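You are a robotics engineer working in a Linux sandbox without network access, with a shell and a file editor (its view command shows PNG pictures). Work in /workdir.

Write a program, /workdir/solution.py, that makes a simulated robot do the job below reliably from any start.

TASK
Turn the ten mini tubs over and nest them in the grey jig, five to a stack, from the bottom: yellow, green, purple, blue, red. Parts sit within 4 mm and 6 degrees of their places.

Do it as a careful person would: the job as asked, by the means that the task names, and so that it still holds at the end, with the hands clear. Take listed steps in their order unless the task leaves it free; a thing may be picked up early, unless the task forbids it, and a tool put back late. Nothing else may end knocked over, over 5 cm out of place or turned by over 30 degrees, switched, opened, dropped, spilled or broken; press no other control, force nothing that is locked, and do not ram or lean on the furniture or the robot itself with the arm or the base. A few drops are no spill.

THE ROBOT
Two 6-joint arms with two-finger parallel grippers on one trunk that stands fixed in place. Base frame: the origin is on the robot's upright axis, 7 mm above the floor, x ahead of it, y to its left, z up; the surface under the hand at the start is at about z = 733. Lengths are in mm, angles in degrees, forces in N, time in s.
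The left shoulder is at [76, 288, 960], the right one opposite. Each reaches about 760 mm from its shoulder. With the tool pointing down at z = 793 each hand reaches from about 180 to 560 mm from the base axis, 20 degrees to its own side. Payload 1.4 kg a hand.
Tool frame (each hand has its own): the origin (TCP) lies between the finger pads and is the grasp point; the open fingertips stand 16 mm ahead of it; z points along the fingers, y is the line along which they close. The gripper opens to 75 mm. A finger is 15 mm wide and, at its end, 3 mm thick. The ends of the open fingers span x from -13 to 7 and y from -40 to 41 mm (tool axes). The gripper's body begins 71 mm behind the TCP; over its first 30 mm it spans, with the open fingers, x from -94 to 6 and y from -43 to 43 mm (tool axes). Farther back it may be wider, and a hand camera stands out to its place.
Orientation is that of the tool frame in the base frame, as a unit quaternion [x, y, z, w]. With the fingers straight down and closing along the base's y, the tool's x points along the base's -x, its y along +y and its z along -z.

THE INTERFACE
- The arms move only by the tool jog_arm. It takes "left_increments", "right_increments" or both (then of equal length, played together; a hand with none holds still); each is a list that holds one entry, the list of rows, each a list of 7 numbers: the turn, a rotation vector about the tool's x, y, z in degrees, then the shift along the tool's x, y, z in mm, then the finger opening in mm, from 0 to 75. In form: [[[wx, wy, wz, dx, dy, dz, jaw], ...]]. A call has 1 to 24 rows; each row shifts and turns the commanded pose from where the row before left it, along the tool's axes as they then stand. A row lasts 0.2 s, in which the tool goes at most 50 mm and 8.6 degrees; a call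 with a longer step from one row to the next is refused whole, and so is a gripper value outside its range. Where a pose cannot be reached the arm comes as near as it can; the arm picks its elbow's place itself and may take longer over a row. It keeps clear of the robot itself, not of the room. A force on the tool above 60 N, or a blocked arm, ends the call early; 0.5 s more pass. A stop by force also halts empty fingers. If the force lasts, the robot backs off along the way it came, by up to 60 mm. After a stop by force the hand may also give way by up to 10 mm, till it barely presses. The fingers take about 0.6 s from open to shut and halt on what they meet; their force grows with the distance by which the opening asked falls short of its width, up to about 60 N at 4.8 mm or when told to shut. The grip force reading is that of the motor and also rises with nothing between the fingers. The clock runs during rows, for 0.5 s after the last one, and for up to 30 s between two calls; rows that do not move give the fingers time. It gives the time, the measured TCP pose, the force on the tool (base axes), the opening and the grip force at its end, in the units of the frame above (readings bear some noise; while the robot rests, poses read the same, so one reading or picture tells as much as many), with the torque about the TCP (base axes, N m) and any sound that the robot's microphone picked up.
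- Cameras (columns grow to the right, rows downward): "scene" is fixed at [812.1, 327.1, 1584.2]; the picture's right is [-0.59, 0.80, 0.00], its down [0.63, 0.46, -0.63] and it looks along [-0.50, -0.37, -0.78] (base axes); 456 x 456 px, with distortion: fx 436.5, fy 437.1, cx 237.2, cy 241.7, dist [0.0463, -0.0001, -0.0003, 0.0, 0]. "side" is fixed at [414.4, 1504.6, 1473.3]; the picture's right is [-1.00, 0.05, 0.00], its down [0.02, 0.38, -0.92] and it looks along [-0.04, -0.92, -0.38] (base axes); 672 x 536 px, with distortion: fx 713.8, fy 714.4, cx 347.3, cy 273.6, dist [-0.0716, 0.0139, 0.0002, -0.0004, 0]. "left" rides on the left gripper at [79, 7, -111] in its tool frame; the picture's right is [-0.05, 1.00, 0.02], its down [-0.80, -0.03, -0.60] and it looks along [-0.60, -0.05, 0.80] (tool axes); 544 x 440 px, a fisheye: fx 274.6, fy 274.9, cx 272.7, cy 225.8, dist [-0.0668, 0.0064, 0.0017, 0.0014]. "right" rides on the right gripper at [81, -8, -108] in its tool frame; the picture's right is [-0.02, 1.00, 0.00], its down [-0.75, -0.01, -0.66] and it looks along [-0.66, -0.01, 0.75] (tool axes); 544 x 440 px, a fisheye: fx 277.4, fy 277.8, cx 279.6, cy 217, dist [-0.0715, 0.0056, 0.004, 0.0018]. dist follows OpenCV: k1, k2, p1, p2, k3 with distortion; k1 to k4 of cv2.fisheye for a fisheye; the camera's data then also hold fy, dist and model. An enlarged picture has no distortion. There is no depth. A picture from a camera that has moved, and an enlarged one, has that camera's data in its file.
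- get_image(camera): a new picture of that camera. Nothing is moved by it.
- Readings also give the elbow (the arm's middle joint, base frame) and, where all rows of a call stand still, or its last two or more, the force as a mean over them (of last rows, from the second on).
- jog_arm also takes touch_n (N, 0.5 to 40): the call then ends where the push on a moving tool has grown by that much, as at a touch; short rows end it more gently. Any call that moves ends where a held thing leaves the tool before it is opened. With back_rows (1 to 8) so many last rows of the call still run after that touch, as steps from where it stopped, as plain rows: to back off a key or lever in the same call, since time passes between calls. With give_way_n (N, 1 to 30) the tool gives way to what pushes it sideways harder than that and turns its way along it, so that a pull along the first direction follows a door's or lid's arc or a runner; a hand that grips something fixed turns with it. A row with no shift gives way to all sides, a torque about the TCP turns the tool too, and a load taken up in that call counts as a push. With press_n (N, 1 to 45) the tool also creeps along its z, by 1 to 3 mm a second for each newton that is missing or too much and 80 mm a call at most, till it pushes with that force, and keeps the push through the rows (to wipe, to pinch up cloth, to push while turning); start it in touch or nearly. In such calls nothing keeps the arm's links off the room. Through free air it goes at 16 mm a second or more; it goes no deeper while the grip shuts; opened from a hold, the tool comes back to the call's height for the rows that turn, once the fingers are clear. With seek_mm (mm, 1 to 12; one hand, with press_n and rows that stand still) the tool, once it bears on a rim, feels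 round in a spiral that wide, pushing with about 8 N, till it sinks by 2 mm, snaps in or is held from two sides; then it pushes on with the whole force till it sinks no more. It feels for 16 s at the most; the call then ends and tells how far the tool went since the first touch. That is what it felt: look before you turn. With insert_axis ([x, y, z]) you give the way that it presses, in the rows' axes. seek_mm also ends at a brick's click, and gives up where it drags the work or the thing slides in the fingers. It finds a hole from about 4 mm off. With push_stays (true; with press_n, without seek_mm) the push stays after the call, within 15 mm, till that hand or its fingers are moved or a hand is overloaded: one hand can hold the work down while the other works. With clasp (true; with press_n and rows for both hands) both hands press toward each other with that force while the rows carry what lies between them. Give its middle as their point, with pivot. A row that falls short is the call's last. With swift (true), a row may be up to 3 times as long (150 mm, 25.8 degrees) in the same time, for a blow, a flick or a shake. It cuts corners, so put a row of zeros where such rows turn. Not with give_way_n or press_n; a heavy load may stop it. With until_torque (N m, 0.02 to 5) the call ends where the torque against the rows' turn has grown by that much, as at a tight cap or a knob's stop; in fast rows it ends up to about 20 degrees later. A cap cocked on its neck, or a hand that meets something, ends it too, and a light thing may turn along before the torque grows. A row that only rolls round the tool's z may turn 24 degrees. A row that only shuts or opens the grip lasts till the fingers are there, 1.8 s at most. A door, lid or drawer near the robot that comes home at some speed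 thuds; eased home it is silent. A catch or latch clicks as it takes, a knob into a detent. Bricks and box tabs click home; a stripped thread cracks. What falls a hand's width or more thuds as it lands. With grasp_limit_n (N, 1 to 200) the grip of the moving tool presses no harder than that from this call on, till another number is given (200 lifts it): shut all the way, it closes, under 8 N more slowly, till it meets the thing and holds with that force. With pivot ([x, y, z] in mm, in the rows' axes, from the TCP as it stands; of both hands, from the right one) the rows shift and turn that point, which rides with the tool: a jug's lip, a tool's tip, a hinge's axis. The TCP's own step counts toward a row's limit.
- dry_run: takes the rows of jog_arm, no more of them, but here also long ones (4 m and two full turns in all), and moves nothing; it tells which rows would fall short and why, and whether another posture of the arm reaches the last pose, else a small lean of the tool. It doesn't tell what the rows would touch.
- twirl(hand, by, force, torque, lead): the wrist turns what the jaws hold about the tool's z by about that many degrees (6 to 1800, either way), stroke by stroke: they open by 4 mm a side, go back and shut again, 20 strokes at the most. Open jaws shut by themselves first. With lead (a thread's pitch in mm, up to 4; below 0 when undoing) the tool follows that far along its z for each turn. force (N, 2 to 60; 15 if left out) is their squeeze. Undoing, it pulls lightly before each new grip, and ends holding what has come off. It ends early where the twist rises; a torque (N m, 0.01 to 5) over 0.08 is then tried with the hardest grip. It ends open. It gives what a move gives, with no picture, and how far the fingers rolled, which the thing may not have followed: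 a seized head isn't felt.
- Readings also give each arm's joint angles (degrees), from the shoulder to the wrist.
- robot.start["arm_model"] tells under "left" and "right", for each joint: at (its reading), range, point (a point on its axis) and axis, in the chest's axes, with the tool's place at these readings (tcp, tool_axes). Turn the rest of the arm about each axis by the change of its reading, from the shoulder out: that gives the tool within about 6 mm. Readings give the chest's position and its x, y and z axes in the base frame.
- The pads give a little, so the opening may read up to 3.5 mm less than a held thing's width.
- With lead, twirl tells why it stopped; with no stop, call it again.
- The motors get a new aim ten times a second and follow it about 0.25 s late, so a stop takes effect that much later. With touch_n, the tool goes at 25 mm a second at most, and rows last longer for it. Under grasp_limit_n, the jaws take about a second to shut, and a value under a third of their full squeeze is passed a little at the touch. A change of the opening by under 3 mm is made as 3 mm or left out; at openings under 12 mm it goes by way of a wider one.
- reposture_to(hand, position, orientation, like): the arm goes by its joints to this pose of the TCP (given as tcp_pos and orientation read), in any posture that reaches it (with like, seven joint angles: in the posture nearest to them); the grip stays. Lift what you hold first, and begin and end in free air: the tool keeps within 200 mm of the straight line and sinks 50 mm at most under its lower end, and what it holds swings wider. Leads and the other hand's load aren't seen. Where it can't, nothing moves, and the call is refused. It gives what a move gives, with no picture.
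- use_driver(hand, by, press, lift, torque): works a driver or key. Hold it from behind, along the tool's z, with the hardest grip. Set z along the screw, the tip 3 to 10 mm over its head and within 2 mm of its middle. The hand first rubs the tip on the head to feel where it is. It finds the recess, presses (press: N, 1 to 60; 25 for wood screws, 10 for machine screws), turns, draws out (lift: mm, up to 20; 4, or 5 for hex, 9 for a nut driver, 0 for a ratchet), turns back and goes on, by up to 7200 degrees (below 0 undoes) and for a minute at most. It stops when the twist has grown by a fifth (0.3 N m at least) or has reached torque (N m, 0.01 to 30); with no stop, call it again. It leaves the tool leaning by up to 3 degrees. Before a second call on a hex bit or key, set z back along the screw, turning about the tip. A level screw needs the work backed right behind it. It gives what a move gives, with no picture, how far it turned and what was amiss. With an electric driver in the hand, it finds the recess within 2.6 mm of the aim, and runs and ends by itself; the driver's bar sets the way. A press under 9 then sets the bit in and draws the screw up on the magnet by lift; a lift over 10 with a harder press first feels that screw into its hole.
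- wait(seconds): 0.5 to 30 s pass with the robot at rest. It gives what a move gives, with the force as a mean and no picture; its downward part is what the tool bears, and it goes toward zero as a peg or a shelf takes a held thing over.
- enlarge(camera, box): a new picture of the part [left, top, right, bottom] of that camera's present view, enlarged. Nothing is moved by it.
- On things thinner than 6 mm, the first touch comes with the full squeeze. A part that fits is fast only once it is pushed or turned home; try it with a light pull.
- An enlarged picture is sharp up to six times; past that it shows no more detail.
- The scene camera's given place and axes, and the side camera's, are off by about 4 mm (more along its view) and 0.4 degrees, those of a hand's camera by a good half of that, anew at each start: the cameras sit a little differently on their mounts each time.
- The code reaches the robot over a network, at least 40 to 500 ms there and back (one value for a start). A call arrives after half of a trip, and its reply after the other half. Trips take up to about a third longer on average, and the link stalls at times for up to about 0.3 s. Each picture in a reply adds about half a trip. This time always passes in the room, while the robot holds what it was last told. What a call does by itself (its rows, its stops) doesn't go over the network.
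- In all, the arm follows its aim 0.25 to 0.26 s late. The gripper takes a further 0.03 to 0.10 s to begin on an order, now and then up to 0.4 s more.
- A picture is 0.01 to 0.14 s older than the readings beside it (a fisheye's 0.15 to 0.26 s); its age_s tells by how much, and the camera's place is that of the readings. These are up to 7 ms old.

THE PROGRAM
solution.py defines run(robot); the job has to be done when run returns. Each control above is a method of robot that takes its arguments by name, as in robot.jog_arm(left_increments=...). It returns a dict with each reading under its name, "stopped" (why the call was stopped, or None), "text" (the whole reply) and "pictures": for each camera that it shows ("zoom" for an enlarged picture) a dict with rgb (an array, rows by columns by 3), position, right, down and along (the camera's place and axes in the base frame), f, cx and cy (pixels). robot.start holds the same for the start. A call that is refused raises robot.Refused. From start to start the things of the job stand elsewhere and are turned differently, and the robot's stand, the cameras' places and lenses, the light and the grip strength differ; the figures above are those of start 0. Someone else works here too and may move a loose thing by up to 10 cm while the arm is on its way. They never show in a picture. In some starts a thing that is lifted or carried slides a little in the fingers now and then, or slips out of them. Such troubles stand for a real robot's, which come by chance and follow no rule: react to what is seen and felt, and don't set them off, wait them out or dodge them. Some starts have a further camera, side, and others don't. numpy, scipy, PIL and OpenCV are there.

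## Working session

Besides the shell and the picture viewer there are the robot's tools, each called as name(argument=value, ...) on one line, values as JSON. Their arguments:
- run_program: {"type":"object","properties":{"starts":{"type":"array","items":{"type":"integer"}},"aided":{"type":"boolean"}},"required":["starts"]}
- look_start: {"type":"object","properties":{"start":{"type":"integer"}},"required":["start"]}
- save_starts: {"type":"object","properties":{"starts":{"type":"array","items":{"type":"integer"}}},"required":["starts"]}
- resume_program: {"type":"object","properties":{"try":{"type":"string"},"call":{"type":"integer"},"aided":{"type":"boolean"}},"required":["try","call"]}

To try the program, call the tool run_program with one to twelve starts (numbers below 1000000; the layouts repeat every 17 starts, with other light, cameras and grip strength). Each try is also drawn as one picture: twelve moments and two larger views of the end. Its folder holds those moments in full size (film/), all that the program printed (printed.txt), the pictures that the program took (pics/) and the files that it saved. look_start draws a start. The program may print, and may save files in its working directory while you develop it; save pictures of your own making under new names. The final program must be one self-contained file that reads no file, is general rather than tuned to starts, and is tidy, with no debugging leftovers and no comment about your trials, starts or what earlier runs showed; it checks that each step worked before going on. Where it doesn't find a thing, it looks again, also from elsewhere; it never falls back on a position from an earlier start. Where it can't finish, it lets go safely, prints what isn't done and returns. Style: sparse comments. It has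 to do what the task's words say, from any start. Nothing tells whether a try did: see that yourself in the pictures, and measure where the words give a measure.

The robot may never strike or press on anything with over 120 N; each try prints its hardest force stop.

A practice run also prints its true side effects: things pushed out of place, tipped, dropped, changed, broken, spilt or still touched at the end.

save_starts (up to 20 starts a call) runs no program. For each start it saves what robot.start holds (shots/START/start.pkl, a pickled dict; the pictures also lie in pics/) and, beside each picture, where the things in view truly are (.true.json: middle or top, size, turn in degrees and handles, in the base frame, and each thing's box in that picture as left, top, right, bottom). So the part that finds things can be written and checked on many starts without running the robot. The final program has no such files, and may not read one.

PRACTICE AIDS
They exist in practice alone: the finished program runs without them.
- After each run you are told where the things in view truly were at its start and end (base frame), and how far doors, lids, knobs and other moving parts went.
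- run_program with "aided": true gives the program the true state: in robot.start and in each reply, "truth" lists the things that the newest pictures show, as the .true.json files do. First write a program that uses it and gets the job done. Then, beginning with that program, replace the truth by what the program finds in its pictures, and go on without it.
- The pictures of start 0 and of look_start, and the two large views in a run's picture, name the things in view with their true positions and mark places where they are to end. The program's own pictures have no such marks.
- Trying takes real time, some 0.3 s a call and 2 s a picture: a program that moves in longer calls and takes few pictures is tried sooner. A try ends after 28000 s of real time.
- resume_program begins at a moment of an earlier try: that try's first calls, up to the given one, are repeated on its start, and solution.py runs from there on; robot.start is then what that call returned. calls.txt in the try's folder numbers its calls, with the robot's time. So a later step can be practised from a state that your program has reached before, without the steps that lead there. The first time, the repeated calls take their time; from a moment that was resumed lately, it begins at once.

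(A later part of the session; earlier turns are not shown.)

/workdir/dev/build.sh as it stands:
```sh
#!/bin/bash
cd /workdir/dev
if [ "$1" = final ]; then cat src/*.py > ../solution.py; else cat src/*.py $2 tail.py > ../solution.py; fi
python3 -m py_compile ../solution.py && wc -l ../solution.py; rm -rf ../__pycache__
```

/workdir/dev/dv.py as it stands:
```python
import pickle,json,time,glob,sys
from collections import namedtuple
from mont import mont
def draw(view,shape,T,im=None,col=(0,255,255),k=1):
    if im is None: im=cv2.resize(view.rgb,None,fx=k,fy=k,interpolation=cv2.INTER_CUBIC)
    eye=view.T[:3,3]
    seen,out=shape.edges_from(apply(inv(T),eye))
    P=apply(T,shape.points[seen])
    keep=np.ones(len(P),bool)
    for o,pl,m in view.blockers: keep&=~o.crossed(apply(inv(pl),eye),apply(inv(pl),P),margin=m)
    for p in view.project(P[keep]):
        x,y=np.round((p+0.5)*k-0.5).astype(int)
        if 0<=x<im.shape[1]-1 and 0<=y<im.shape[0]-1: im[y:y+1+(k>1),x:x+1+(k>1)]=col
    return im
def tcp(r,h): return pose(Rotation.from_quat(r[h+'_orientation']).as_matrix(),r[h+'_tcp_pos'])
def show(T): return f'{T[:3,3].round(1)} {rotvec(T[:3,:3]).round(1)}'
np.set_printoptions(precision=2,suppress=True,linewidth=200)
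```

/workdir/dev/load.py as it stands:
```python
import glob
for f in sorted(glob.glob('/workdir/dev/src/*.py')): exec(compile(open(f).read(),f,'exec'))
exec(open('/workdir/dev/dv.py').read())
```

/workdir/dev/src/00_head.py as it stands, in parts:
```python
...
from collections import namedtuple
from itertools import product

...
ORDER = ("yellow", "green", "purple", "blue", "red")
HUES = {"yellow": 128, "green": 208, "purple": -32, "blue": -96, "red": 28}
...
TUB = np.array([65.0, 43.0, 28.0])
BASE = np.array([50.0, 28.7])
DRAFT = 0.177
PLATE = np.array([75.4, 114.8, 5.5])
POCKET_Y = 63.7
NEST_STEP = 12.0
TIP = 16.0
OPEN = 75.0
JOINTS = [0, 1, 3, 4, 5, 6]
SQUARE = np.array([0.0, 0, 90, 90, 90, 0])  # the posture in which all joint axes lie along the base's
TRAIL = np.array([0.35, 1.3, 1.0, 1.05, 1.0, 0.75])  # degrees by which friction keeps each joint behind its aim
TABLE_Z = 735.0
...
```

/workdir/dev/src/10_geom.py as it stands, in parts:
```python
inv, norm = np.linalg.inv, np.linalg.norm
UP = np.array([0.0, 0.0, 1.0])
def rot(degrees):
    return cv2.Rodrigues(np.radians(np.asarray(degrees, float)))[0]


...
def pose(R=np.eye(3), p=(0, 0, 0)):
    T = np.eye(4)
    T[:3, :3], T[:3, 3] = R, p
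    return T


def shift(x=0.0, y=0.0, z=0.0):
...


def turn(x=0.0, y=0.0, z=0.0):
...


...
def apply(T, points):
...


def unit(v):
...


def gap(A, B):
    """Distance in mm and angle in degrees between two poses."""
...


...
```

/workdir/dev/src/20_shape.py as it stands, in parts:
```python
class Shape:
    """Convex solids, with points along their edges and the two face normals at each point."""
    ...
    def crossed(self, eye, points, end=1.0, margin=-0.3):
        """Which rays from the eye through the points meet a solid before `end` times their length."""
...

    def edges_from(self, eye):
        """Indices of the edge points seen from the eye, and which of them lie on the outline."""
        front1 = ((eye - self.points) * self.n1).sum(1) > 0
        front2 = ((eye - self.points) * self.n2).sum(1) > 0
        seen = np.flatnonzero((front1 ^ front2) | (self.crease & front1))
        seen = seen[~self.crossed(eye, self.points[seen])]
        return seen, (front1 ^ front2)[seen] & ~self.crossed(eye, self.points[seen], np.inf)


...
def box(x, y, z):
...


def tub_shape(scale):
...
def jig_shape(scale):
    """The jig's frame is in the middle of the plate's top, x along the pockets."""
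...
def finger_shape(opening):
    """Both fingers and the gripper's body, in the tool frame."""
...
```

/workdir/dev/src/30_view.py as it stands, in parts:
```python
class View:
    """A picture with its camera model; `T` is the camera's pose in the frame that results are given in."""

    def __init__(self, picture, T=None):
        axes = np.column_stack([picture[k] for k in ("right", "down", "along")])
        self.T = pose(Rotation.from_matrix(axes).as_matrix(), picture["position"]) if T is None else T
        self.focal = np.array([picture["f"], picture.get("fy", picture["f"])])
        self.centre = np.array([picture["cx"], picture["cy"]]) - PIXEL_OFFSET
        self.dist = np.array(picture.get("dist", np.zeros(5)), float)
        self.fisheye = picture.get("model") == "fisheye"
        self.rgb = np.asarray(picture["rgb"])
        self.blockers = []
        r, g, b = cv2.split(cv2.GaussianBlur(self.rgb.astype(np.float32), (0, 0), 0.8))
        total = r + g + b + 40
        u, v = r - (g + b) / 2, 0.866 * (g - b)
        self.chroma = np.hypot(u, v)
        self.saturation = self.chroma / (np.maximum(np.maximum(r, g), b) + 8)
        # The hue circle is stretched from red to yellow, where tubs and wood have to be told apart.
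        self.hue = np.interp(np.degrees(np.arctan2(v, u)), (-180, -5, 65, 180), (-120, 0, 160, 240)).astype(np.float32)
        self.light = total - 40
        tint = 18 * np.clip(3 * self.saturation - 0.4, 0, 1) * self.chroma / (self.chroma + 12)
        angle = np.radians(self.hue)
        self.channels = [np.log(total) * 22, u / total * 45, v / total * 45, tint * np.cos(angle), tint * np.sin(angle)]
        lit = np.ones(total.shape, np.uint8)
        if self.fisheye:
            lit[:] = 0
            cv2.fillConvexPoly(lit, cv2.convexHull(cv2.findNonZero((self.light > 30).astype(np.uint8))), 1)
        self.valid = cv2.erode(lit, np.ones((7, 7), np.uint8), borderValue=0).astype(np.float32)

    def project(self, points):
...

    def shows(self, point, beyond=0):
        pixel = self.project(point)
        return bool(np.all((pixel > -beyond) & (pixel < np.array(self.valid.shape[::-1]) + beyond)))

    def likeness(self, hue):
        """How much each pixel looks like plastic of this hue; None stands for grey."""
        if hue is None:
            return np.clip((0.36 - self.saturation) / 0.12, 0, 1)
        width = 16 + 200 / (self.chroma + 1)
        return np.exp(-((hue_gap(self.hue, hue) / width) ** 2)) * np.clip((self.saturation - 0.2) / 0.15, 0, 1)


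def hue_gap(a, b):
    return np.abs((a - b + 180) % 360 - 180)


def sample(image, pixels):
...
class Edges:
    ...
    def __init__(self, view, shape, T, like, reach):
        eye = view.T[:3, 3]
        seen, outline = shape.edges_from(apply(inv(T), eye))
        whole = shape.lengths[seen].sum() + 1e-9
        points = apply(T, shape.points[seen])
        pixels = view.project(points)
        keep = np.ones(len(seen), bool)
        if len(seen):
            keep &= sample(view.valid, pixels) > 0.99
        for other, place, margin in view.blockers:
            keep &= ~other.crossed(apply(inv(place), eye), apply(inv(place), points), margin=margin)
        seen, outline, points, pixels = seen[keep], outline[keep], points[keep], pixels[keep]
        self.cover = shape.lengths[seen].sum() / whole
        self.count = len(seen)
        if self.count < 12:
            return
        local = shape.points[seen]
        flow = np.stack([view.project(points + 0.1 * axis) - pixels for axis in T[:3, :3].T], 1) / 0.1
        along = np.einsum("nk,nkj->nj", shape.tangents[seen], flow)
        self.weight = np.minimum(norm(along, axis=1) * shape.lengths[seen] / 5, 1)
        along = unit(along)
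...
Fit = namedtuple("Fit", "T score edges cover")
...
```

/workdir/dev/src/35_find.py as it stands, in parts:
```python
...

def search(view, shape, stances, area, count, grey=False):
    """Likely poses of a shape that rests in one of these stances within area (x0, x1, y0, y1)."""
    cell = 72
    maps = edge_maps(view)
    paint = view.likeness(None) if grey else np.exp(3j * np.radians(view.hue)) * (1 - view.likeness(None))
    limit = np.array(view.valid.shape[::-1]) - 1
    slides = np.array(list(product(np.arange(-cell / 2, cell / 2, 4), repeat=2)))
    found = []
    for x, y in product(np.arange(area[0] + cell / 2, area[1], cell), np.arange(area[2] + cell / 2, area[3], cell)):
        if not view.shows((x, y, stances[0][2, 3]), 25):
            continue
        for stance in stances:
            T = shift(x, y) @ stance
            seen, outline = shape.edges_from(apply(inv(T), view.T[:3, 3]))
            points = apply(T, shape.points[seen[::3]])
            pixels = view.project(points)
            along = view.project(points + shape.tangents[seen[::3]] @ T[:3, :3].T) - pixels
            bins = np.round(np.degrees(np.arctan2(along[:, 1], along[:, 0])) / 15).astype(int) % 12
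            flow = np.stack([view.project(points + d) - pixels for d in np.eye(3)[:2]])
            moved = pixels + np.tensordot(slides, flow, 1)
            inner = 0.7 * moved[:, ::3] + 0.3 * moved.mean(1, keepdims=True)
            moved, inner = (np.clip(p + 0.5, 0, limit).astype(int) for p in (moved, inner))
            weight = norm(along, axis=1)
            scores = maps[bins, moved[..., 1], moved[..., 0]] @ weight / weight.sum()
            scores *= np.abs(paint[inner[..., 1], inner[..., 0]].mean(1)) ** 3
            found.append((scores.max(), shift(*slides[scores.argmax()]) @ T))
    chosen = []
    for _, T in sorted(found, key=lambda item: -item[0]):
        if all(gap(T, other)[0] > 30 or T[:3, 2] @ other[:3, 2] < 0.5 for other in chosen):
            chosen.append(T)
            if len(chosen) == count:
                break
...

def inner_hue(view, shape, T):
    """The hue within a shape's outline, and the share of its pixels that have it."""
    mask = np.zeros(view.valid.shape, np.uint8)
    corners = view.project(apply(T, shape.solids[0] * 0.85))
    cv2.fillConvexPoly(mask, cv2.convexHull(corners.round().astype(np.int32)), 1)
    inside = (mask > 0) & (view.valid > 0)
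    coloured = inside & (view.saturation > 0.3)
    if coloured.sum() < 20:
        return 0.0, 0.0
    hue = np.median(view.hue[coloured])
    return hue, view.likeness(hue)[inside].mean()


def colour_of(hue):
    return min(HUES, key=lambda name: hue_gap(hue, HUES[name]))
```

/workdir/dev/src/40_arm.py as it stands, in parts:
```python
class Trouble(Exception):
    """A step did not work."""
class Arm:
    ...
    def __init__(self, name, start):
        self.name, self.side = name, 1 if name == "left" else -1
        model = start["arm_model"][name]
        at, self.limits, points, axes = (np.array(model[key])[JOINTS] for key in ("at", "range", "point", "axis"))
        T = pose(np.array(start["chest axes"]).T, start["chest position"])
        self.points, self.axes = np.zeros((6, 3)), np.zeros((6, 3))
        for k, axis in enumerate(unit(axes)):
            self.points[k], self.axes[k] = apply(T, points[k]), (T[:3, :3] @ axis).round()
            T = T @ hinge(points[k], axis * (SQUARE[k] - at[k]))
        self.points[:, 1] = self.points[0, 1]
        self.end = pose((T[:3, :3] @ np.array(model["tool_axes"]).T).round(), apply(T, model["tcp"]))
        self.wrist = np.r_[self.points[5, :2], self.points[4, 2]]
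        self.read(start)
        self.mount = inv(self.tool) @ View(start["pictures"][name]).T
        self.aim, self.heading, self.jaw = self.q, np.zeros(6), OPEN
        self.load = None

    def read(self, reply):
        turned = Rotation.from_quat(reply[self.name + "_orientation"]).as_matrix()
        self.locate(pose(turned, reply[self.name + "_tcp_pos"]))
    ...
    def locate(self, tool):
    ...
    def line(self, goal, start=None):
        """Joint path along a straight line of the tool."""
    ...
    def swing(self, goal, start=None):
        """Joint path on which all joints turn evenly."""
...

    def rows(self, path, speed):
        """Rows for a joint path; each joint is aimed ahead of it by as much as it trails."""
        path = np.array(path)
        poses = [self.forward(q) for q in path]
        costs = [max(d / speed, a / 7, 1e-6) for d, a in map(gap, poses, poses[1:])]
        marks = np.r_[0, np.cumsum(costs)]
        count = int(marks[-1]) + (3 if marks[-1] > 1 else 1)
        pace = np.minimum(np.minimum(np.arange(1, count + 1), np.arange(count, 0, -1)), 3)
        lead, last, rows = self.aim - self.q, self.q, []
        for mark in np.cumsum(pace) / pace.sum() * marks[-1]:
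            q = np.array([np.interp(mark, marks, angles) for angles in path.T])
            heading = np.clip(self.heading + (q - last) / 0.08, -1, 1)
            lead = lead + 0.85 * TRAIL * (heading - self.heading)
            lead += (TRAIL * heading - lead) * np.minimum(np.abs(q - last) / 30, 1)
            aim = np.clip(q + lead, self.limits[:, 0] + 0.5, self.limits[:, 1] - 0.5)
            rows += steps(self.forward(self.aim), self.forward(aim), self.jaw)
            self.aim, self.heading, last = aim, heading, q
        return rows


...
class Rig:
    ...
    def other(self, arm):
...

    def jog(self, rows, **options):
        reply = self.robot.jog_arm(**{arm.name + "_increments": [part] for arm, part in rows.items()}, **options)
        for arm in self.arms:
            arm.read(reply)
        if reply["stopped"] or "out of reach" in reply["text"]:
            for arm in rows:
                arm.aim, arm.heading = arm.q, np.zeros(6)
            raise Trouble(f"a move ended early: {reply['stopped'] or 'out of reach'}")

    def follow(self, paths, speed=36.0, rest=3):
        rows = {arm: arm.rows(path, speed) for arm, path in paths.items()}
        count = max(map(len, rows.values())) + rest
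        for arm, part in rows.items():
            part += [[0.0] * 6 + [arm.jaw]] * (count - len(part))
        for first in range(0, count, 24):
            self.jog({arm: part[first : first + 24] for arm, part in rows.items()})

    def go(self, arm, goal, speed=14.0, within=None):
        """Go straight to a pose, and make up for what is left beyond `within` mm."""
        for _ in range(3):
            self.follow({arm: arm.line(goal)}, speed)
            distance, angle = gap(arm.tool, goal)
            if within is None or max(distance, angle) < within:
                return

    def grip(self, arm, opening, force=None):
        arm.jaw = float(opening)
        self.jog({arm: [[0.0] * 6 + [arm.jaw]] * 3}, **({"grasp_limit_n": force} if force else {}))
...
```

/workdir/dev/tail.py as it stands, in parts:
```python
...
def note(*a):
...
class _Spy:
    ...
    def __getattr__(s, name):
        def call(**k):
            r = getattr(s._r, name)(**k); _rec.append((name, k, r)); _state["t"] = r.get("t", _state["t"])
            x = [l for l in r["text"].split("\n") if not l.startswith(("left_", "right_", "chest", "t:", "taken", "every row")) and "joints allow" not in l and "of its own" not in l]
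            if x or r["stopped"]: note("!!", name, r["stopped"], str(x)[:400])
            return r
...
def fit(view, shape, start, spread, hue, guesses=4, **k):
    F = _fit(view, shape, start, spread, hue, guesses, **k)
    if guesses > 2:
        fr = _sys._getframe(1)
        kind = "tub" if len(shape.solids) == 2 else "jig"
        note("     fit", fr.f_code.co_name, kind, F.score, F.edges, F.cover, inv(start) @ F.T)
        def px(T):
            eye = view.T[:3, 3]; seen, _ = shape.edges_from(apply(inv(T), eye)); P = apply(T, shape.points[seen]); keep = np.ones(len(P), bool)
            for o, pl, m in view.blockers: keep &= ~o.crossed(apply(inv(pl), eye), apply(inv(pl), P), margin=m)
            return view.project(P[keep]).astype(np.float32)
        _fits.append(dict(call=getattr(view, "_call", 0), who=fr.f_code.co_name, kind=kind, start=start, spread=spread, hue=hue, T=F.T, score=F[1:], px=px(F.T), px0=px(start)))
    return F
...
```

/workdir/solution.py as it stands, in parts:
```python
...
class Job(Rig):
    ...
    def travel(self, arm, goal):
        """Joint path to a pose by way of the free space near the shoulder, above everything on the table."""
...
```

```bash
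cd /workdir/dev; python3 - <<'E'
s=open('src/40_arm.py').read()
a=s.index("    def jog(self, rows");b=s.index("    def follow(")
s=s[:a]+'''    def jog(self, rows, **options):
        try:
            reply = self.robot.jog_arm(**{arm.name + "_increments": [part] for arm, part in rows.items()}, **options)
        except self.robot.Refused as refusal:
            self.anchor()
            raise Trouble(f"a move was refused: {refusal}") from None
        for arm in self.arms:
            arm.read(reply)
        if reply["stopped"] or "out of reach" in reply["text"]:
            short = max(np.abs(arm.aim - arm.q).max() for arm in rows)
            self.anchor()
            if reply["stopped"] or short > 5:
                raise Trouble(reply["stopped"] or "a move fell short")

    def anchor(self):
        """Make the commanded poses the measured ones, as rows count from the commanded pose."""
        for arm in self.arms:
            arm.aim, arm.heading = arm.q, np.zeros(6)
            with suppress(self.robot.Refused):
                self.robot.reposture_to(
                    hand=arm.name,
                    position=arm.tool[:3, 3].tolist(),
                    orientation=Rotation.from_matrix(arm.tool[:3, :3]).as_quat().tolist(),
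                    like=np.insert(arm.q, 2, 0).tolist(),
                )

'''+s[b:]
a=s.index("    def go(self")
s=s[:a]+'''    def go(self, arm, goal, speed=14.0, within=np.inf):
        """Go straight to a pose, and make up for what is left beyond `within` mm."""
        for attempt in range(3):
            self.follow({arm: arm.line(goal)}, speed)
            if max(gap(arm.tool, goal)) < within:
                return
            if gap(arm.tool, goal)[0] > (9 if attempt else 18):
                raise Trouble(f"something holds the {arm.name} hand back")

    def grip(self, arm, opening):
        arm.jaw = float(opening)
        self.jog({arm: [[0.0] * 6 + [arm.jaw]] * 3}, grasp_limit_n=GRIP_FORCE)

    def look(self, camera):
        return View(camera, self.robot.get_image(camera=camera))
'''
s=s.replace('View(start["pictures"][name]).T','View(name, start).T')
s=s.replace("        self.load = None\n","""        self.load = None
        self.jig = None  # where the jig lies by this arm's readings
        self.skew = None  # from the camera's pose as read to its true one, at a lookout
""")
open('src/40_arm.py','w').write(s)

s=open('src/30_view.py').read()
s=s.replace('''    """A picture with its camera model; `T` is the camera's pose in the frame that results are given in."""

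    def __init__(self, picture, T=None):
''','''    """A picture with its camera's model and pose, and the known solids that hide parts of it."""

    def __init__(self, camera, reply):
        self.camera, picture = camera, reply["pictures"][camera]
''').replace('picture["position"]) if T is None else T','picture["position"])')
s=s.replace('''    def likeness(self, hue):''','''    def visible(self, points):
        keep = sample(self.valid, self.project(points)) > 0.99 if len(points) else np.zeros(0, bool)
        for shape, T, margin in self.blockers:
            keep &= ~shape.crossed(apply(inv(T), self.T[:3, 3]), apply(inv(T), points), margin=margin)
        return keep

    def likeness(self, hue):''')
s=s.replace('''        eye = view.T[:3, 3]
        seen, outline = shape.edges_from(apply(inv(T), eye))''','''        seen, outline = shape.edges_from(apply(inv(T), view.T[:3, 3]))''')
a=s.index("        pixels = view.project(points)\n        keep = np.ones");b=s.index("        self.cover =")
s=s[:a]+'''        keep = view.visible(points)
        seen, outline, points = seen[keep], outline[keep], points[keep]
        pixels = view.project(points)
'''+s[b:]
open('src/30_view.py','w').write(s)

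s=open('src/00_head.py').read()
s=s.replace("from itertools import product","from contextlib import suppress\nfrom functools import cached_property\nfrom itertools import cycle, product")
s=s.replace("OPEN = 75.0\n","OPEN = 75.0\nGRIP_FORCE = 18\n")
open('src/00_head.py','w').write(s)

s=open('src/30_view.py').read()
s=s.replace('''

def hue_gap(a, b):''','''
    def paint(self, colour):
        """A map whose mean is large only over a patch of one even hue that may be this colour."""
        return np.exp(3j * np.radians(self.hue)) * (1 - self.likeness(None)) * (hue_gap(self.hue, HUES[colour]) < 45)

    @cached_property
    def edge_maps(self):
        """For twelve directions, how near each pixel is to an edge that runs that way."""
        dy, dx = np.gradient(np.stack(self.channels), axis=(1, 2))
        angles = np.radians(np.arange(12, dtype=np.float32) * 15)
        slopes = [norm(dx * np.cos(a) + dy * np.sin(a), axis=0) for a in angles]
        maps, kernel = [], np.ones((5, 5) if self.fisheye else (3, 3))
        for k in range(12):
            edge = np.maximum(slopes[(k + 6) % 12] - slopes[k], 0) ** 2 * self.valid
            maps.append(cv2.blur(cv2.dilate(edge / (edge + 1.0), kernel), (3, 3)))
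        return np.array(maps)


def hue_gap(a, b):''')
open('src/30_view.py','w').write(s)

s=open('src/35_find.py').read()
s="\n\n"+s[s.index("def search("):]
s=s.replace("area, count, grey=False):","area, paint, count):").replace("    maps = edge_maps(view)\n","").replace("maps[bins","view.edge_maps[bins")
s=s.replace("    paint = view.likeness(None) if grey else np.exp(3j * np.radians(view.hue)) * (1 - view.likeness(None))\n","")
s=s.replace('''        if not view.shows((x, y, stances[0][2, 3]), 25):
            continue
''','''        middles = np.c_[slides + (x, y), np.full(len(slides), stances[0][2, 3])]
        if sample(np.abs(paint), view.project(middles)).mean() < 0.1:
            continue
''')
a=s.index("def inner_hue");b=s.index("def colour_of")
s=s[:a]+'''def inner_hue(view, T):
    """The hue within the outline of a tub at T."""
    grid = np.linspace(-0.8, 0.8, 7)
    points = apply(T, box(grid * BASE[0], grid * BASE[1], TUB[2] * np.array([-0.8, 0, 1])))
    columns, rows = view.project(points[view.visible(points)]).round().astype(int).T
    hues = view.hue[rows, columns][view.saturation[rows, columns] > 0.3]
    return np.median(hues) if len(hues) > 8 else None


'''+s[b:]
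open('src/35_find.py','w').write(s)
s=open('src/30_view.py').read()
a=s.index("    def shows(");b=s.index("    def visible(")
open('src/30_view.py','w').write(s[:a]+s[b:])

s=open('src/20_shape.py').read()
s=s.replace('''    def edges_from(self, eye):''','''    def distance(self, points):
        """Roughly how far the points lie outside the shape."""
        return np.min([(points @ planes[:, :3].T + planes[:, 3]).max(1) for planes in self.planes], axis=0)

    def edges_from(self, eye):''')
open('src/20_shape.py','w').write(s)
s=open('tail.py').read()
s=s.replace("fr = _sys._getframe(1)\n","fr = _sys._getframe(1)\n        while fr.f_code.co_name in ('match','see','<listcomp>','<genexpr>','see_jig'): fr = fr.f_back\n")
s=s.replace('if x or r["stopped"]: note("!!", name, r["stopped"], str(x)[:400])','if x or r["stopped"]: note("!!", name, str(x)[:200])')
s=s.replace("r = getattr(s._r, name)(**k); ","""try: r = getattr(s._r, name)(**k)
            except s.Refused as e: note("!! refused", name, str(e)[:200]); raise
            """)
open('tail.py','w').write(s)
E
cat > src/45_bench.py <<'E'


DOWN = turn(y=180)
SHELF = Shape([box((-80, 165), (-428, 428), (800, 862))], spacing=500)  # the slab that carries the arms
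AREA = (150, 870, -720, 720)
LOOKOUTS = ((330, 240, 1070, 5), (430, 170, 1050, 0), (330, 420, 1050, 0), (300, 170, 1020, -15))  # x, y, z, pitch
SEEN, SURE = 0.36, 0.45  # scores of a fit


class Tub:
    def __init__(self, colour, T):
        self.colour, self.T, self.in_hand = colour, T, None


def best(fits):
    return max(fits, key=lambda found: found.score, default=Fit(np.eye(4), 0.0, 0.0, 0.0))


class Bench(Rig):
    """What lies where, as far as the cameras have shown it."""

    def __init__(self, robot):
        super().__init__(robot)
        self.jig, self.loose, self.stacks = None, [], {1: 0, -1: 0}
        self.hues = {camera: dict(HUES) for camera in robot.start["pictures"]}
        self.lookouts = cycle(LOOKOUTS)
        self.set_scale(1.0)

    def set_scale(self, scale):
        self.scale, self.half = scale, TUB * scale
        self.tub_shape, self.jig_shape = tub_shape(scale), jig_shape(scale)

    def seat(self, pocket, level=None):
        """A nested tub's pose in the jig's frame; without a level, that of the next one."""
        level = self.stacks[pocket] if level is None else level
        return shift(0, pocket * POCKET_Y * self.scale, self.half[2] + level * NEST_STEP * self.scale) @ turn(z=180)

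    def open_pockets(self):
        return [pocket for pocket, count in self.stacks.items() if count == min(self.stacks.values())]

    def nested(self, jig):
        return [jig @ self.seat(pocket, level) for pocket, count in self.stacks.items() for level in range(count)]

    def missing(self, colour):
        nested = sum(count > ORDER.index(colour) for count in self.stacks.values())
        return 2 - nested - sum(tub.colour == colour for tub in self.loose)

    def behind(self, view, poses):
        """The same view, with what tubs at these poses hide left out."""
        view = copy(view)
        view.blockers = view.blockers + [(self.tub_shape, T, 2.0) for T in poses]
        return view

    def stances(self, tilts):
        """Poses of a tub on the table, turned all ways round."""
        poses = []
        for tilt in tilts:
            lowest = apply(tilt, np.vstack(self.tub_shape.solids))[:, 2].min()
            angles = range(0, 180 if abs(tilt[2, 2]) > 0.99 else 360, 10)
            poses += [shift(z=TABLE_Z - lowest) @ turn(z=angle) @ tilt for angle in angles]
        return poses

    def hand_view(self, arm):
        view = self.look(arm.name)
        arm.locate(view.T @ inv(arm.mount))
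        view.blockers = [(finger_shape(arm.opening), arm.tool, 2.0), (SHELF, np.eye(4), 0.0)]
        return view

    def match(self, view, colour, near, spread, guesses=4):
        """Fit a tub near a pose, and keep up with how this camera renders its colour."""
        known = self.hues[view.camera]
        found = fit(view, self.tub_shape, near, spread, known[colour], guesses)
        hue = inner_hue(view, found.T)
        if hue is None or colour_of(hue) != colour:
            return found._replace(score=0.0)
        if hue_gap(hue, known[colour]) > 5:
            found = best([found, fit(view, self.tub_shape, found.T, np.multiply(spread, 0.5), hue, 1)])
        if found.score > SURE:
            known[colour] = hue
        return found

    def see(self, view, colour, near, spread):
        found = self.match(view, colour, near, spread, 6)
        if found.score < SURE:
            found = best([found, self.match(view, colour, near, np.multiply(spread, 2), 16)])
        if found.score < SEEN:
            raise Trouble(f"a {colour} tub is not where it was expected")
        return found.T

    def see_jig(self, view, near, spread):
        found = Fit(near, 0.0, 0.0, 0.0)
        for factor, guesses in ((1, 8), (2, 24)):
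            wide = np.multiply(spread, factor)
            rough = fit(self.behind(view, self.nested(near)), self.jig_shape, near, wide, None, guesses).T
            found = best([found, fit(self.behind(view, self.nested(rough)), self.jig_shape, rough, FINE, None)])
            if found.score > SURE:
                break
        if found.score < 0.3:
            raise Trouble("the jig is not where it was expected")
        return found.T

    def sightings(self, view, colour, stances, area, spread, count):
        likely = search(view, self.tub_shape, stances, area, view.paint(colour), count)
        fits = [self.match(view, colour, T, spread, 2) for T in likely]
        return [found for found in fits if found.score > 0.25 and found.cover > 0.4]

    def search_jig(self, view, area, spread):
        stances = [shift(z=TABLE_Z + PLATE[2]) @ turn(z=angle) for angle in range(-90, 90, 6)]
        likely = search(view, self.jig_shape, stances, area, view.likeness(None), 4)
        return best(fit(view, self.jig_shape, T, spread, None) for T in likely)

    def look_out(self):
        """Views of the table from the scene camera and from both hands, each time from another place."""
        x, y, z, pitch = next(self.lookouts)
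        for arm in sorted(self.arms, key=lambda arm: arm.side * arm.tool[1, 3]):
            arm.jaw = OPEN
            self.follow({arm: arm.travel(shift(x, y * arm.side, z) @ turn(y=-pitch) @ DOWN)})
        return [self.look("scene")] + [self.hand_view(arm) for arm in self.arms]

    def align(self, view, arm):
        """Correct a hand camera's pose by the jig that it shows."""
        with suppress(Trouble):
            if arm.skew is None:
                near = self.search_jig(view, around(self.jig, 140), ROUGH).T
            else:
                near = view.T @ inv(view.T @ arm.skew) @ self.jig
            arm.skew = inv(view.T) @ self.jig @ inv(self.see_jig(view, near, (8, 8, 8, 2, 2, 2))) @ view.T
            note("skew", arm.name, arm.skew)
        if arm.skew is not None:
            view.T = view.T @ arm.skew
            view.blockers[0] = (finger_shape(arm.opening), view.T @ inv(arm.mount), 2.0)

    def gauge(self, views):
        """The size of the things, from how large the tubs look in the fixed camera."""
        sizes = []
        for view, colour in product(views, ORDER):
            eye = view.T[:3, 3]
            for T in search(view, self.tub_shape, self.stances([DOWN]), AREA, view.paint(colour), 2):
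                trials = (pose(T[:3, :3], eye + (T[:3, 3] - eye) * k) for k in (0.93, 0.965, 1, 1.035, 1.07))
                found = best(self.match(view, colour, near, (8, 8, 8, 0.5, 0.5, 4), 1) for near in trials)
                sizes.append((found.score * found.cover, (eye[2] - T[2, 3]) / (eye[2] - found.T[2, 3])))
        sizes = [size for score, size in sorted(sizes)[-7:] if score > 0.3]
        if sizes:
            self.set_scale(self.scale * np.median(sizes))

    def survey(self):
        scenes = [View("scene", self.robot.start)]
        for _ in LOOKOUTS:
            scene, *hands = self.look_out()
            scenes.append(scene)
            self.gauge(scenes)
            jig = best(self.search_jig(view, AREA, (4, 4, 1, 0.1, 0.1, 3)) for view in scenes)
            if jig.score < 0.3:
                jig = best(self.search_jig(view, AREA, ROUGH) for view in hands)
            if jig.score > 0.3:
                break
        else:
            raise Trouble("the jig was not found")
        self.jig = jig.T
        note("scale", self.scale, "jig", jig.score, self.jig)
        for view, arm in zip(hands, self.arms):
            self.align(view, arm)
        for colour in ORDER:
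            self.collect(scenes + hands, colour, self.stances([DOWN]), (5, 5, 4, 1.5, 1.5, 4), 5)

    def collect(self, views, colour, stances, spread, count):
        """Add the missing tubs of a colour, taking the poses on which the views agree best."""
        views = [self.behind(view, self.nested(self.jig)) for view in views]
        rated = []
        for view in views:
            for found in self.sightings(view, colour, stances, AREA, spread, count):
                fits = [found] + [self.match(v, colour, found.T, (6, 6, 6, 2, 2, 2), 1) for v in views if v is not view]
                rated.append((norm([other.score * min(1, 1.3 * other.cover) for other in fits], 3), found.T))
        for rating, T in sorted(rated, key=lambda item: -item[0]):
            if all(gap(T, tub.T)[0] > 70 for tub in self.loose if tub.colour == colour):
                note("   ", colour, rating, T, "TAKEN" if rating > SEEN and self.missing(colour) else "rejected")
                if rating < SEEN or not self.missing(colour):
                    break
                self.loose.append(Tub(colour, T))

    def find(self, colour):
        """Look for the tubs of a colour anew, however they may lie."""
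        for _ in LOOKOUTS:
            scene, *hands = self.look_out()
            for view, arm in zip(hands, self.arms):
                self.align(view, arm)
            self.collect([scene] + hands, colour, self.stances(RESTING), LOOSE, 8)
            if any(tub.colour == colour for tub in self.loose):
                return
        raise Trouble(f"a {colour} tub was not found")


def around(T, reach):
    return T[0, 3] - reach, T[0, 3] + reach, T[1, 3] - reach, T[1, 3] + reach


RESTING = (DOWN, turn(), turn(x=74), turn(y=73))
FINE, LOOSE, ROUGH = (3, 3, 3, 2, 2, 2), (8, 8, 8, 7, 7, 7), (12, 12, 12, 4, 4, 5)
E
cat > src/50_job.py <<'E'


Plan = namedtuple("Plan", "cost arm grasp")
BASE_DEPTH, RIM_DEPTH = 22.0, 20.0
# Pitches of the hand, each with how far from the tub's middle it then grips.
REACHES = ((-20, -15), (-10, -10), (0, -5), (10, 0), (20, 8), (27, 18), (34, 27), (42, 33))


class Job(Bench):
    def park(self, arm):
        goal = shift(340, 400 * arm.side, 1000) @ turn(y=-25) @ DOWN
        if gap(arm.tool, goal)[0] > 30:
            self.follow({arm: arm.travel(goal)}, rest=0)

    def base_grasp(self, pitch, along):
        """Tool pose in a tub's frame for a grip across its base."""
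        return shift(along, 0, BASE_DEPTH - self.half[2]) @ turn(y=-pitch) @ shift(z=-TIP)

    def rim_grasp(self, wall, pitch, along):
        """Tool pose in a tub's frame for a pinch of one long wall."""
        tips = shift(along, wall * (self.half[1] - 6.5), self.half[2] - RIM_DEPTH)
        return tips @ turn(x=180 - wall * DRAFT) @ turn(y=-pitch) @ shift(z=-TIP)

    def strain(self, arm, tool, tub=None):
        """Cost of working at a tool pose, for joints near their ends and for things in the hand's way."""
        ease = arm.ease(tool, shift(z=90) @ tool)
        if ease < 1:
            return np.inf
        camera = arm.mount[:3, 3]
        probes = apply(tool, np.r_[camera + box(*[(-12, 12)] * 3), box((-94, -45, 6), (-45, 0, 45), [-71])])
        room = np.minimum(probes[:, 2] - TABLE_Z, SHELF.distance(probes) - 8)
        for T in self.nested(self.jig) + [other.T for other in self.loose if other is not tub]:
            room = np.minimum(room, self.tub_shape.distance(apply(inv(T), probes)))
        return max(0, 16 - ease) ** 2 / 8 + max(0, 20 - room.min()) ** 2 / 12

    def best_pocket(self, arm, grasp, tub):
        """Cost and pocket for setting down a tub that is held like this."""
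        options = []
        for pocket in self.open_pockets():
            cost = self.strain(arm, self.jig @ self.seat(pocket) @ grasp, tub)
            options.append((cost + 15 * (pocket != arm.side) + 3 * (grasp[1, 3] * pocket > 0), pocket))
        return min(options)

    def plan_place(self, arm, tub):
        plans = []
        for wall, (pitch, along) in product((1, -1), ((10, 22), (20, 22), (27, 27), (34, 32), (42, 36))):
            grasp = self.rim_grasp(wall, pitch, along)
            plans.append(Plan(self.best_pocket(arm, grasp, tub)[0] + 0.4 * abs(pitch - 20), arm, grasp))
        return min(plans, key=lambda plan: plan.cost)

    def plan_pick(self, tub):
        plans = []
        for arm in self.arms:
            onward = min(self.plan_place(self.other(arm), tub).cost, 60)
            for flip, (pitch, along) in product((turn(), turn(z=180)), REACHES):
                if tub.T[2, 2] < 0:
                    grasps = [(self.base_grasp(pitch, along), onward)]
                else:
                    pinches = [self.rim_grasp(wall, pitch, along) for wall in (1, -1)]
                    grasps = [(grasp, min(self.best_pocket(arm, grasp, tub)[0], 60)) for grasp in pinches]
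                for grasp, cost in grasps:
                    tool = tub.T @ flip @ grasp
                    cost += self.strain(arm, tool, tub) + 0.3 * abs(pitch - 15) + 8 * tool[0, 0]
                    plans.append(Plan(cost - arm.side * (tool[1, 3] - self.jig[1, 3]) / 15, arm, flip @ grasp))
        plan = min(plans, key=lambda plan: plan.cost)
        if plan.cost == np.inf:
            raise Trouble(f"a {tub.colour} tub is out of reach")
        note("plan", plan.arm.name, plan.cost, plan.grasp)
        return plan

    def approach(self, tub):
        """Bring a hand over a tub, following it if it has been moved; gives the plan and the pose seen."""
        for _ in range(4):
            _, arm, grasp = self.plan_pick(tub)
            self.park(self.other(arm))
            arm.jaw = OPEN
            self.follow({arm: arm.travel(shift(z=90) @ tub.T @ grasp)})
            view = self.hand_view(arm)
            found = self.match(view, tub.colour, tub.T, ROUGH, 10)
            if found.score < SURE:
                others = self.sightings(view, tub.colour, self.stances(RESTING), around(tub.T, 140), LOOSE, 10)
                found = best([found] + others)
                note("searched", found.score, found.T)
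            if found.score < SEEN:
                break
            T = alike(found.T, tub.T)
            distance, angle = gap(T, tub.T)
            if distance < 45 and angle < 15 and arm.ease(T @ grasp, shift(z=60) @ T @ grasp) > 0.5:
                return arm, grasp, T, view
            tub.T = T
        raise Trouble(f"a {tub.colour} tub is not where it was seen")

    def take(self, arm, tub, grasp, T):
        """Close in on a tub that was just seen at T, grip it and check the grip."""
        by_rim = grasp[2, 2] < 0
        outside = shift(z=RIM_DEPTH + 12 if by_rim else -BASE_DEPTH - 12) @ grasp
        arm.jaw = 44.0 if by_rim else OPEN
        for _ in range(3):
            self.go(arm, T @ outside, within=2.5)
            T = self.see(self.hand_view(arm), tub.colour, T, (4, 4, 4, 2, 2, 2))
            note("outside", inv(T @ outside) @ arm.tool)
            if abs((inv(T @ outside) @ arm.tool)[1, 3]) < (8 if by_rim else 3.5):
                break
        self.go(arm, T @ grasp, 8, within=2)
        self.grip(arm, 0)
        width = 6.2 * self.scale if by_rim else 2 * BASE[1] * self.scale + 7
        note("gripped", arm.opening, width)
        if abs(arm.opening - width) > (4 if by_rim else 6):
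            raise Trouble(f"the fingers did not close properly on a {tub.colour} tub")
        T = self.see(self.hand_view(arm), tub.colour, T, (4, 4, 4, 3, 3, 3))
        tub.in_hand, arm.load = inv(arm.tool) @ T, tub
        if tub.in_hand[0, 0] < 0:
            tub.in_hand = tub.in_hand @ turn(z=180)
        note("taken", grasp @ inv(arm.tool) @ T)

    def see_load(self, arm):
        """Look where the held tub sits in the fingers now."""
        view, tub = self.hand_view(arm), arm.load
        tub.T = self.see(view, tub.colour, arm.tool @ tub.in_hand, (4, 2, 4, 2, 4, 1.5))
        if max(gap(tub.in_hand, inv(arm.tool) @ tub.T)) > 3.5: note("slid", inv(tub.in_hand) @ inv(arm.tool) @ tub.T)
        tub.in_hand = inv(arm.tool) @ tub.T
        return view

    def meeting(self, giver, give, taker, take):
        """A tub's pose between the hands that leaves both wrists room to adjust."""

        def place(u):
            x, y, z, yaw, tilt, roll = np.array([420, 0, 1060, 0, -90, 0]) + u * [50, 50, 50, 15, 10, 20]
            return shift(x, y * giver.side, z) @ turn(z=yaw * giver.side) @ turn(y=roll) @ turn(x=tilt * giver.side) @ DOWN

        def cost(u):
            T = place(u)
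            giving = giver.ease(T @ give, T @ shift(z=-45) @ give)
            taking = taker.ease(*(T @ shift(z=65) @ turn(x=error) @ take for error in (-5, 5)))
            return u @ u - min(giving + 5, taking, 16)

        options = {"initial_simplex": np.eye(7, 6), "maxfev": 400}
        found = minimize(cost, np.zeros(6), method="Nelder-Mead", options=options)
        note("meeting", found.x, found.x @ found.x - found.fun)
        return place(found.x)

    def hand_over(self, giver):
        taker, tub = self.other(giver), giver.load
        grasp = self.plan_place(taker, tub).grasp
        place = self.meeting(giver, inv(tub.in_hand), taker, grasp)
        self.follow({giver: giver.travel(place @ inv(tub.in_hand))})
        self.see_load(giver)
        away = tub.T @ shift(z=-45) @ inv(tub.in_hand)
        taker.jaw = 44.0
        self.follow({taker: taker.swing(pose(place[:3, :3], tub.T[:3, 3]) @ shift(z=65) @ grasp)})
        self.take(taker, tub, grasp, self.see(self.hand_view(taker), tub.colour, tub.T, (12, 12, 12, 5, 5, 6)))
        giver.load = None
        self.grip(giver, OPEN)
        self.follow({giver: giver.line(away)}, 14, rest=0)
        self.park(giver)
        return taker

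    def offset(self, arm, pocket, spread):
        """The held tub's pose relative to its seat, from one picture of both."""
        view = self.see_load(arm)
        arm.jig = self.see_jig(self.behind(view, [arm.load.T]), arm.jig, spread)
        note("over seat", inv(arm.jig @ self.seat(pocket)) @ arm.load.T)
        return inv(arm.jig @ self.seat(pocket)) @ arm.load.T

    def place(self, arm):
        tub = arm.load
        cost, pocket = self.best_pocket(arm, inv(tub.in_hand), tub)
        note("pocket", arm.name, pocket, cost, inv(tub.in_hand))
        if cost > 100:
            raise Trouble(f"a {tub.colour} tub cannot be set in the jig as it is held")
        first = self.stacks[pocket] == 0
        entry = (12 if first else 2 * TUB[2] - NEST_STEP) * self.scale + 5
        if arm.jig is None:
            arm.jig = self.jig

        def over_seat(x, y, z):
            return arm.jig @ self.seat(pocket) @ shift(x, y, z) @ inv(tub.in_hand)

        self.follow({arm: arm.travel(over_seat(0, 0, entry + 40))})
        self.offset(arm, pocket, (12, 12, 10, 3, 3, 3))
        drift = np.zeros(2)
        for _ in range(3):
            for _ in range(4):
                self.go(arm, over_seat(*-drift, entry), 10, within=1.5)
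                error = self.offset(arm, pocket, FINE)[:2, 3] + drift
                if np.abs(error).max() < (1.8 if first else 4):
                    break
            depth = self.half[2] - apply(inv(tub.in_hand), (7, 0, TIP))[2]
            self.go(arm, over_seat(*-drift, -1 if first else max(3, depth + 2 - NEST_STEP)), 8)
            if not first:
                break
            *error, height = self.offset(arm, pocket, FINE)[:3, 3]
            if height < 5.5 or np.abs(error).max() < 1.8:
                break
            drift += 0.7 * np.array(error)
        self.release(arm)
        view = self.hand_view(arm)
        arm.jig = self.see_jig(self.behind(view, [arm.jig @ self.seat(pocket)]), arm.jig, FINE)
        T = self.see(self.behind(view, self.nested(arm.jig)), tub.colour, arm.jig @ self.seat(pocket), (4, 4, 4, 4, 3, 2))
        if not self.count_in(inv(arm.jig) @ T):
            raise Trouble(f"a {tub.colour} tub did not sink into its seat")

    def count_in(self, on_jig):
        """Add a tub to a stack if this pose in the jig's frame is its seat."""
        for pocket in self.open_pockets():
            distance, angle = gap(on_jig, self.seat(pocket))
            if distance < 40: note("RESULT", self.stacks[pocket], inv(self.seat(pocket)) @ on_jig)
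            if distance < 5 and min(angle, 180 - angle) < 5:
                self.stacks[pocket] += 1
                return True
        return False

    def release(self, arm):
        """Open the fingers and draw them out of or off the tub."""
        tub, arm.load = arm.load, None
        self.grip(arm, min(arm.opening + 24, OPEN))
        up = unit(UP - arm.tool[2, 1] * arm.tool[:3, 1])
        self.go(arm, shift(*65 * up) @ arm.tool)

    def put_down(self, arm):
        """Set the held tub on a free spot where one stood before."""
        tub, options = arm.load, []
        stance = DOWN if tub.in_hand[2, 2] > 0 else turn(z=180)
        for (x, y), yaw in product(self.spots, (0, -25, 25)):
            T = shift(x, y, TABLE_Z + self.half[2]) @ turn(z=yaw) @ stance
            crowding = sum(max(0, 150 - gap(T, other.T)[0]) for other in self.loose)
            cost = self.strain(arm, T @ inv(tub.in_hand)) + crowding + norm((x - 400, y - 150 * arm.side)) / 20
            options.append((cost + abs(yaw) / 10, T @ inv(tub.in_hand)))
        sag = 10 if arm.jig is None else arm.jig[2, 3] - self.jig[2, 3]
        goal = shift(z=sag) @ min(options, key=lambda option: option[0])[1]
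        self.park(self.other(arm))
        self.follow({arm: arm.travel(shift(z=80) @ goal)}, rest=0)
        self.go(arm, goal, 10)
        self.release(arm)

    def free_hands(self):
        """Draw empty hands back and put down what the others hold."""
        for arm in sorted(self.arms, key=lambda arm: arm.load is not None):
            with suppress(Trouble):
                if arm.load:
                    self.grip(arm, 0)
                    if arm.opening > 2:
                        self.put_down(arm)
                        continue
            with suppress(Trouble):
                arm.load = None
                self.grip(arm, min(arm.opening + 30, OPEN))
                if abs(arm.tool[1, 3]) < 150 or arm.tool[2, 3] < TABLE_Z + 150:
                    self.go(arm, arm.tool @ shift(z=-40))

    def deliver(self, tub):
        arm, grasp, T, view = self.approach(tub)
        self.loose.remove(tub)
        if T[2, 2] > 0.95 and gap(T, self.jig)[0] < 150:
            jig = self.see_jig(self.behind(view, [T]), self.jig, ROUGH)
            if self.count_in(inv(jig) @ T):
                return
        self.take(arm, tub, grasp, T)
        self.follow({arm: arm.line(shift(z=60) @ arm.tool)}, 20, rest=0)
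        if T[2, 2] < 0:
            arm = self.hand_over(arm)
        self.place(arm)

    def work(self):
        self.survey()
        self.spots = [tub.T[:2, 3] for tub in self.loose]
        troubles = 0
        while min(self.stacks.values()) < len(ORDER):
            colour = ORDER[min(self.stacks.values())]
            note("=====", colour)
            if not any(tub.colour == colour for tub in self.loose):
                self.find(colour)
            try:
                tubs = [tub for tub in self.loose if tub.colour == colour]
                self.deliver(min(tubs, key=lambda tub: gap(tub.T, self.jig)[0]))
            except Trouble as trouble:
                note("TROUBLE", trouble)
                troubles += 1
                if troubles > 6:
                    raise
                self.free_hands()
                self.loose = [tub for tub in self.loose if tub.colour != colour]


def run(robot):
    job = Job(robot)
    try:
        job.work()
    except Trouble as trouble:
        print(f"Not done: {10 - sum(job.stacks.values())} of the ten tubs are not nested ({trouble}).")
        job.free_hands()
    for arm in job.arms:
        with suppress(Trouble):
            job.park(arm)
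E
python3 - <<'E'
s=open('/workdir/dev/src/40_arm.py').read()
s=s.replace('''    def rows(self, path, speed):''','''    def travel(self, goal):
        """Joint path by way of the free space near the shoulder, above everything on the table."""
        waypoints = []
        for T in (self.tool, goal):
            out = T[:2, 3] - self.points[0, :2]
            waypoints.append(shift(*-unit(out) * max(0, norm(out) - 460), max(0, TABLE_Z + 215 - T[2, 3])) @ T)
        first, last = waypoints
        return self.line(first) + self.swing(last, first) + self.line(goal, last)

    def rows(self, path, speed):''')
open('/workdir/dev/src/40_arm.py','w').write(s)
s=open('/workdir/dev/src/00_head.py').read()
s=s.replace("from functools","from copy import copy\nfrom functools").replace("DRAFT = 0.177","DRAFT = 10.0")
open('/workdir/dev/src/00_head.py','w').write(s)
E
cat > sm.sh <<'E'
#!/bin/bash
# summary of runs: ./sm.sh 014
for d in /workdir/runs/$1*; do echo "## $d"; grep -E "${2:-scale|!!|TROUBLE|Error|searched|slid}" $d/log.txt | cut -c1-170; grep RESULT $d/log.txt | awk '{printf "%s ", $4}'; tail -1 $d/log.txt | cut -c1-60; done
E
chmod +x sm.sh; ./build.sh
```

```text
1128 ../solution.py
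```

run_program(starts=[0,2,3,5,8,14])

```text
start 0: the program ran to its end; ended at 11 s after 5 calls; force stops 0; side effects: none; picture: runs/014_start0/film.png
truly, at the start (base frame, mm): 
truly, at the end (base frame, mm): 
Not done: 10 of the ten tubs are not nested (a pose is out of the left hand's reach).

start 2: the program ran to its end; ended at 7 s after 4 calls; force stops 0; side effects: none; picture: runs/014_start2/film.png
truly, at the start (base frame, mm): 
truly, at the end (base frame, mm): 
Not done: 10 of the ten tubs are not nested (a pose is out of the right hand's reach).

start 3: the program ran to its end; ended at 6 s after 4 calls; force stops 0; side effects: none; picture: runs/014_start3/film.png
truly, at the start (base frame, mm): 
truly, at the end (base frame, mm): 
Not done: 10 of the ten tubs are not nested (a pose is out of the left hand's reach).

start 5: the program ran to its end; ended at 8 s after 4 calls; force stops 0; side effects: none; picture: runs/014_start5/film.png
truly, at the start (base frame, mm): 
truly, at the end (base frame, mm): 
Not done: 10 of the ten tubs are not nested (a pose is out of the left hand's reach).

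start 8: the program ran to its end; ended at 8 s after 4 calls; force stops 0; side effects: none; picture: runs/014_start8/film.png
truly, at the start (base frame, mm): 
truly, at the end (base frame, mm): 
Not done: 10 of the ten tubs are not nested (a pose is out of the left hand's reach).

start 14: the program ran to its end; ended at 9 s after 5 calls; force stops 0; side effects: none; picture: runs/014_start14/film.png
truly, at the start (base frame, mm): 
truly, at the end (base frame, mm): 
Not done: 10 of the ten tubs are not nested (a pose is out of the left hand's reach).
```

```bash
cd /workdir/dev; ./sm.sh 014
```

```text
## /workdir/runs/014_start0
## /workdir/runs/014_start14
## /workdir/runs/014_start2
## /workdir/runs/014_start3
## /workdir/runs/014_start5
## /workdir/runs/014_start8
```

```bash
cd /workdir/dev; python3 - <<'E'
exec(open('load.py').read())
class R: start=pickle.load(open('../shots/1/start.pkl','rb'))
j=Job(R);L,Rt=j.arms
print('r   ',*['%9d'%r for r in range(150,651,50)])
for pitch in (-20,-10,0,5,10,15,20,30,42):
    o=[]
    for r in range(150,651,50):
        zs=[z for z in range(740,1300,10) if L.ease(shift(60+r,300,z)@turn(y=-pitch)@DOWN)>1]
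        o.append('%4d-%4d'%(zs[0],zs[-1]) if zs else '        -')
    print('%3d '%pitch,*o)
E
```

```text
r          150       200       250       300       350       400       450       500       550       600       650
-20   740- 960  740- 950  740- 930  740- 910  740- 860  740- 760         -         -         -         -         -
-10   740- 980  740- 980  740- 970  740- 960  740- 930  740- 870         -         -         -         -         -
  0   740-1000  740-1010  740-1010  740-1000  740- 980  740- 950  740- 890         -         -         -         -
  5   740-1020  740-1030  740-1030  740-1030  740-1010  740- 980  740- 930  740- 820         -         -         -
 10   740-1030  740-1050  740-1050  740-1050  740-1040  740-1010  740- 970  740- 890         -         -         -
 15   740-1050  740-1070  740-1070  740-1070  740-1060  740-1040  740-1010  740- 940  740- 770         -         -
 20   770-1060  740-1080  740-1100  740-1100  740-1090  740-1070  740-1040  740- 980  740- 870         -         -
 30   820-1100  760-1130  740-1140  740-1150  740-1140  740-1130  740-1100  740-1050  740- 980  740- 850         -
 42   860-1150  840-1180  740-1200  740-1200  740-1200  740-1190  740-1160  740-1120  740-1070  740- 990  740- 860
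```

```bash
cd /workdir/dev; python3 - <<'E'
s=open('src/40_arm.py').read()
a=s.index("    def travel(");b=s.index("    def rows(")
s=s[:a]+'''    def raised(self, T):
        """A pose over T that clears everything on the table, drawn in and tilted outward as far as need be."""
        out = unit((T[:3, 3] - self.points[0]) * [1, 1, 0])
        over = np.r_[T[:2, 3], max(T[2, 3], TABLE_Z + 215)]
        poses = (pose(rot(2 * k * np.cross(out, UP)) @ T[:3, :3], over - 10 * k * out) for k in range(16))
        return next((raised for raised in poses if self.ease(raised) > 3), T)

    def travel(self, goal):
        first, last = self.raised(self.tool), self.raised(goal)
        return self.swing(first) + self.swing(last, first) + self.swing(goal, last)

'''+s[b:]
open('src/40_arm.py','w').write(s)
s=open('src/45_bench.py').read()
s=s.replace("((330, 240, 1070, 5), (430, 170, 1050, 0), (330, 420, 1050, 0), (300, 170, 1020, -15))","((280, 240, 1035, 10), (400, 200, 985, 5), (330, 430, 1020, 10), (260, 170, 965, -10))")
open('src/45_bench.py','w').write(s)
exec(open('load.py').read())
class R: start=pickle.load(open('../shots/1/start.pkl','rb'))
j=Job(R);L,Rt=j.arms
print([L.ease(shift(x,y,z)@turn(y=-p)@DOWN) for x,y,z,p in LOOKOUTS])
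E
./build.sh
```

```text
[np.float64(5.688052876596089), np.float64(8.113669513081675), np.float64(8.671702640295223), np.float64(6.212781088039264)]
1130 ../solution.py
```

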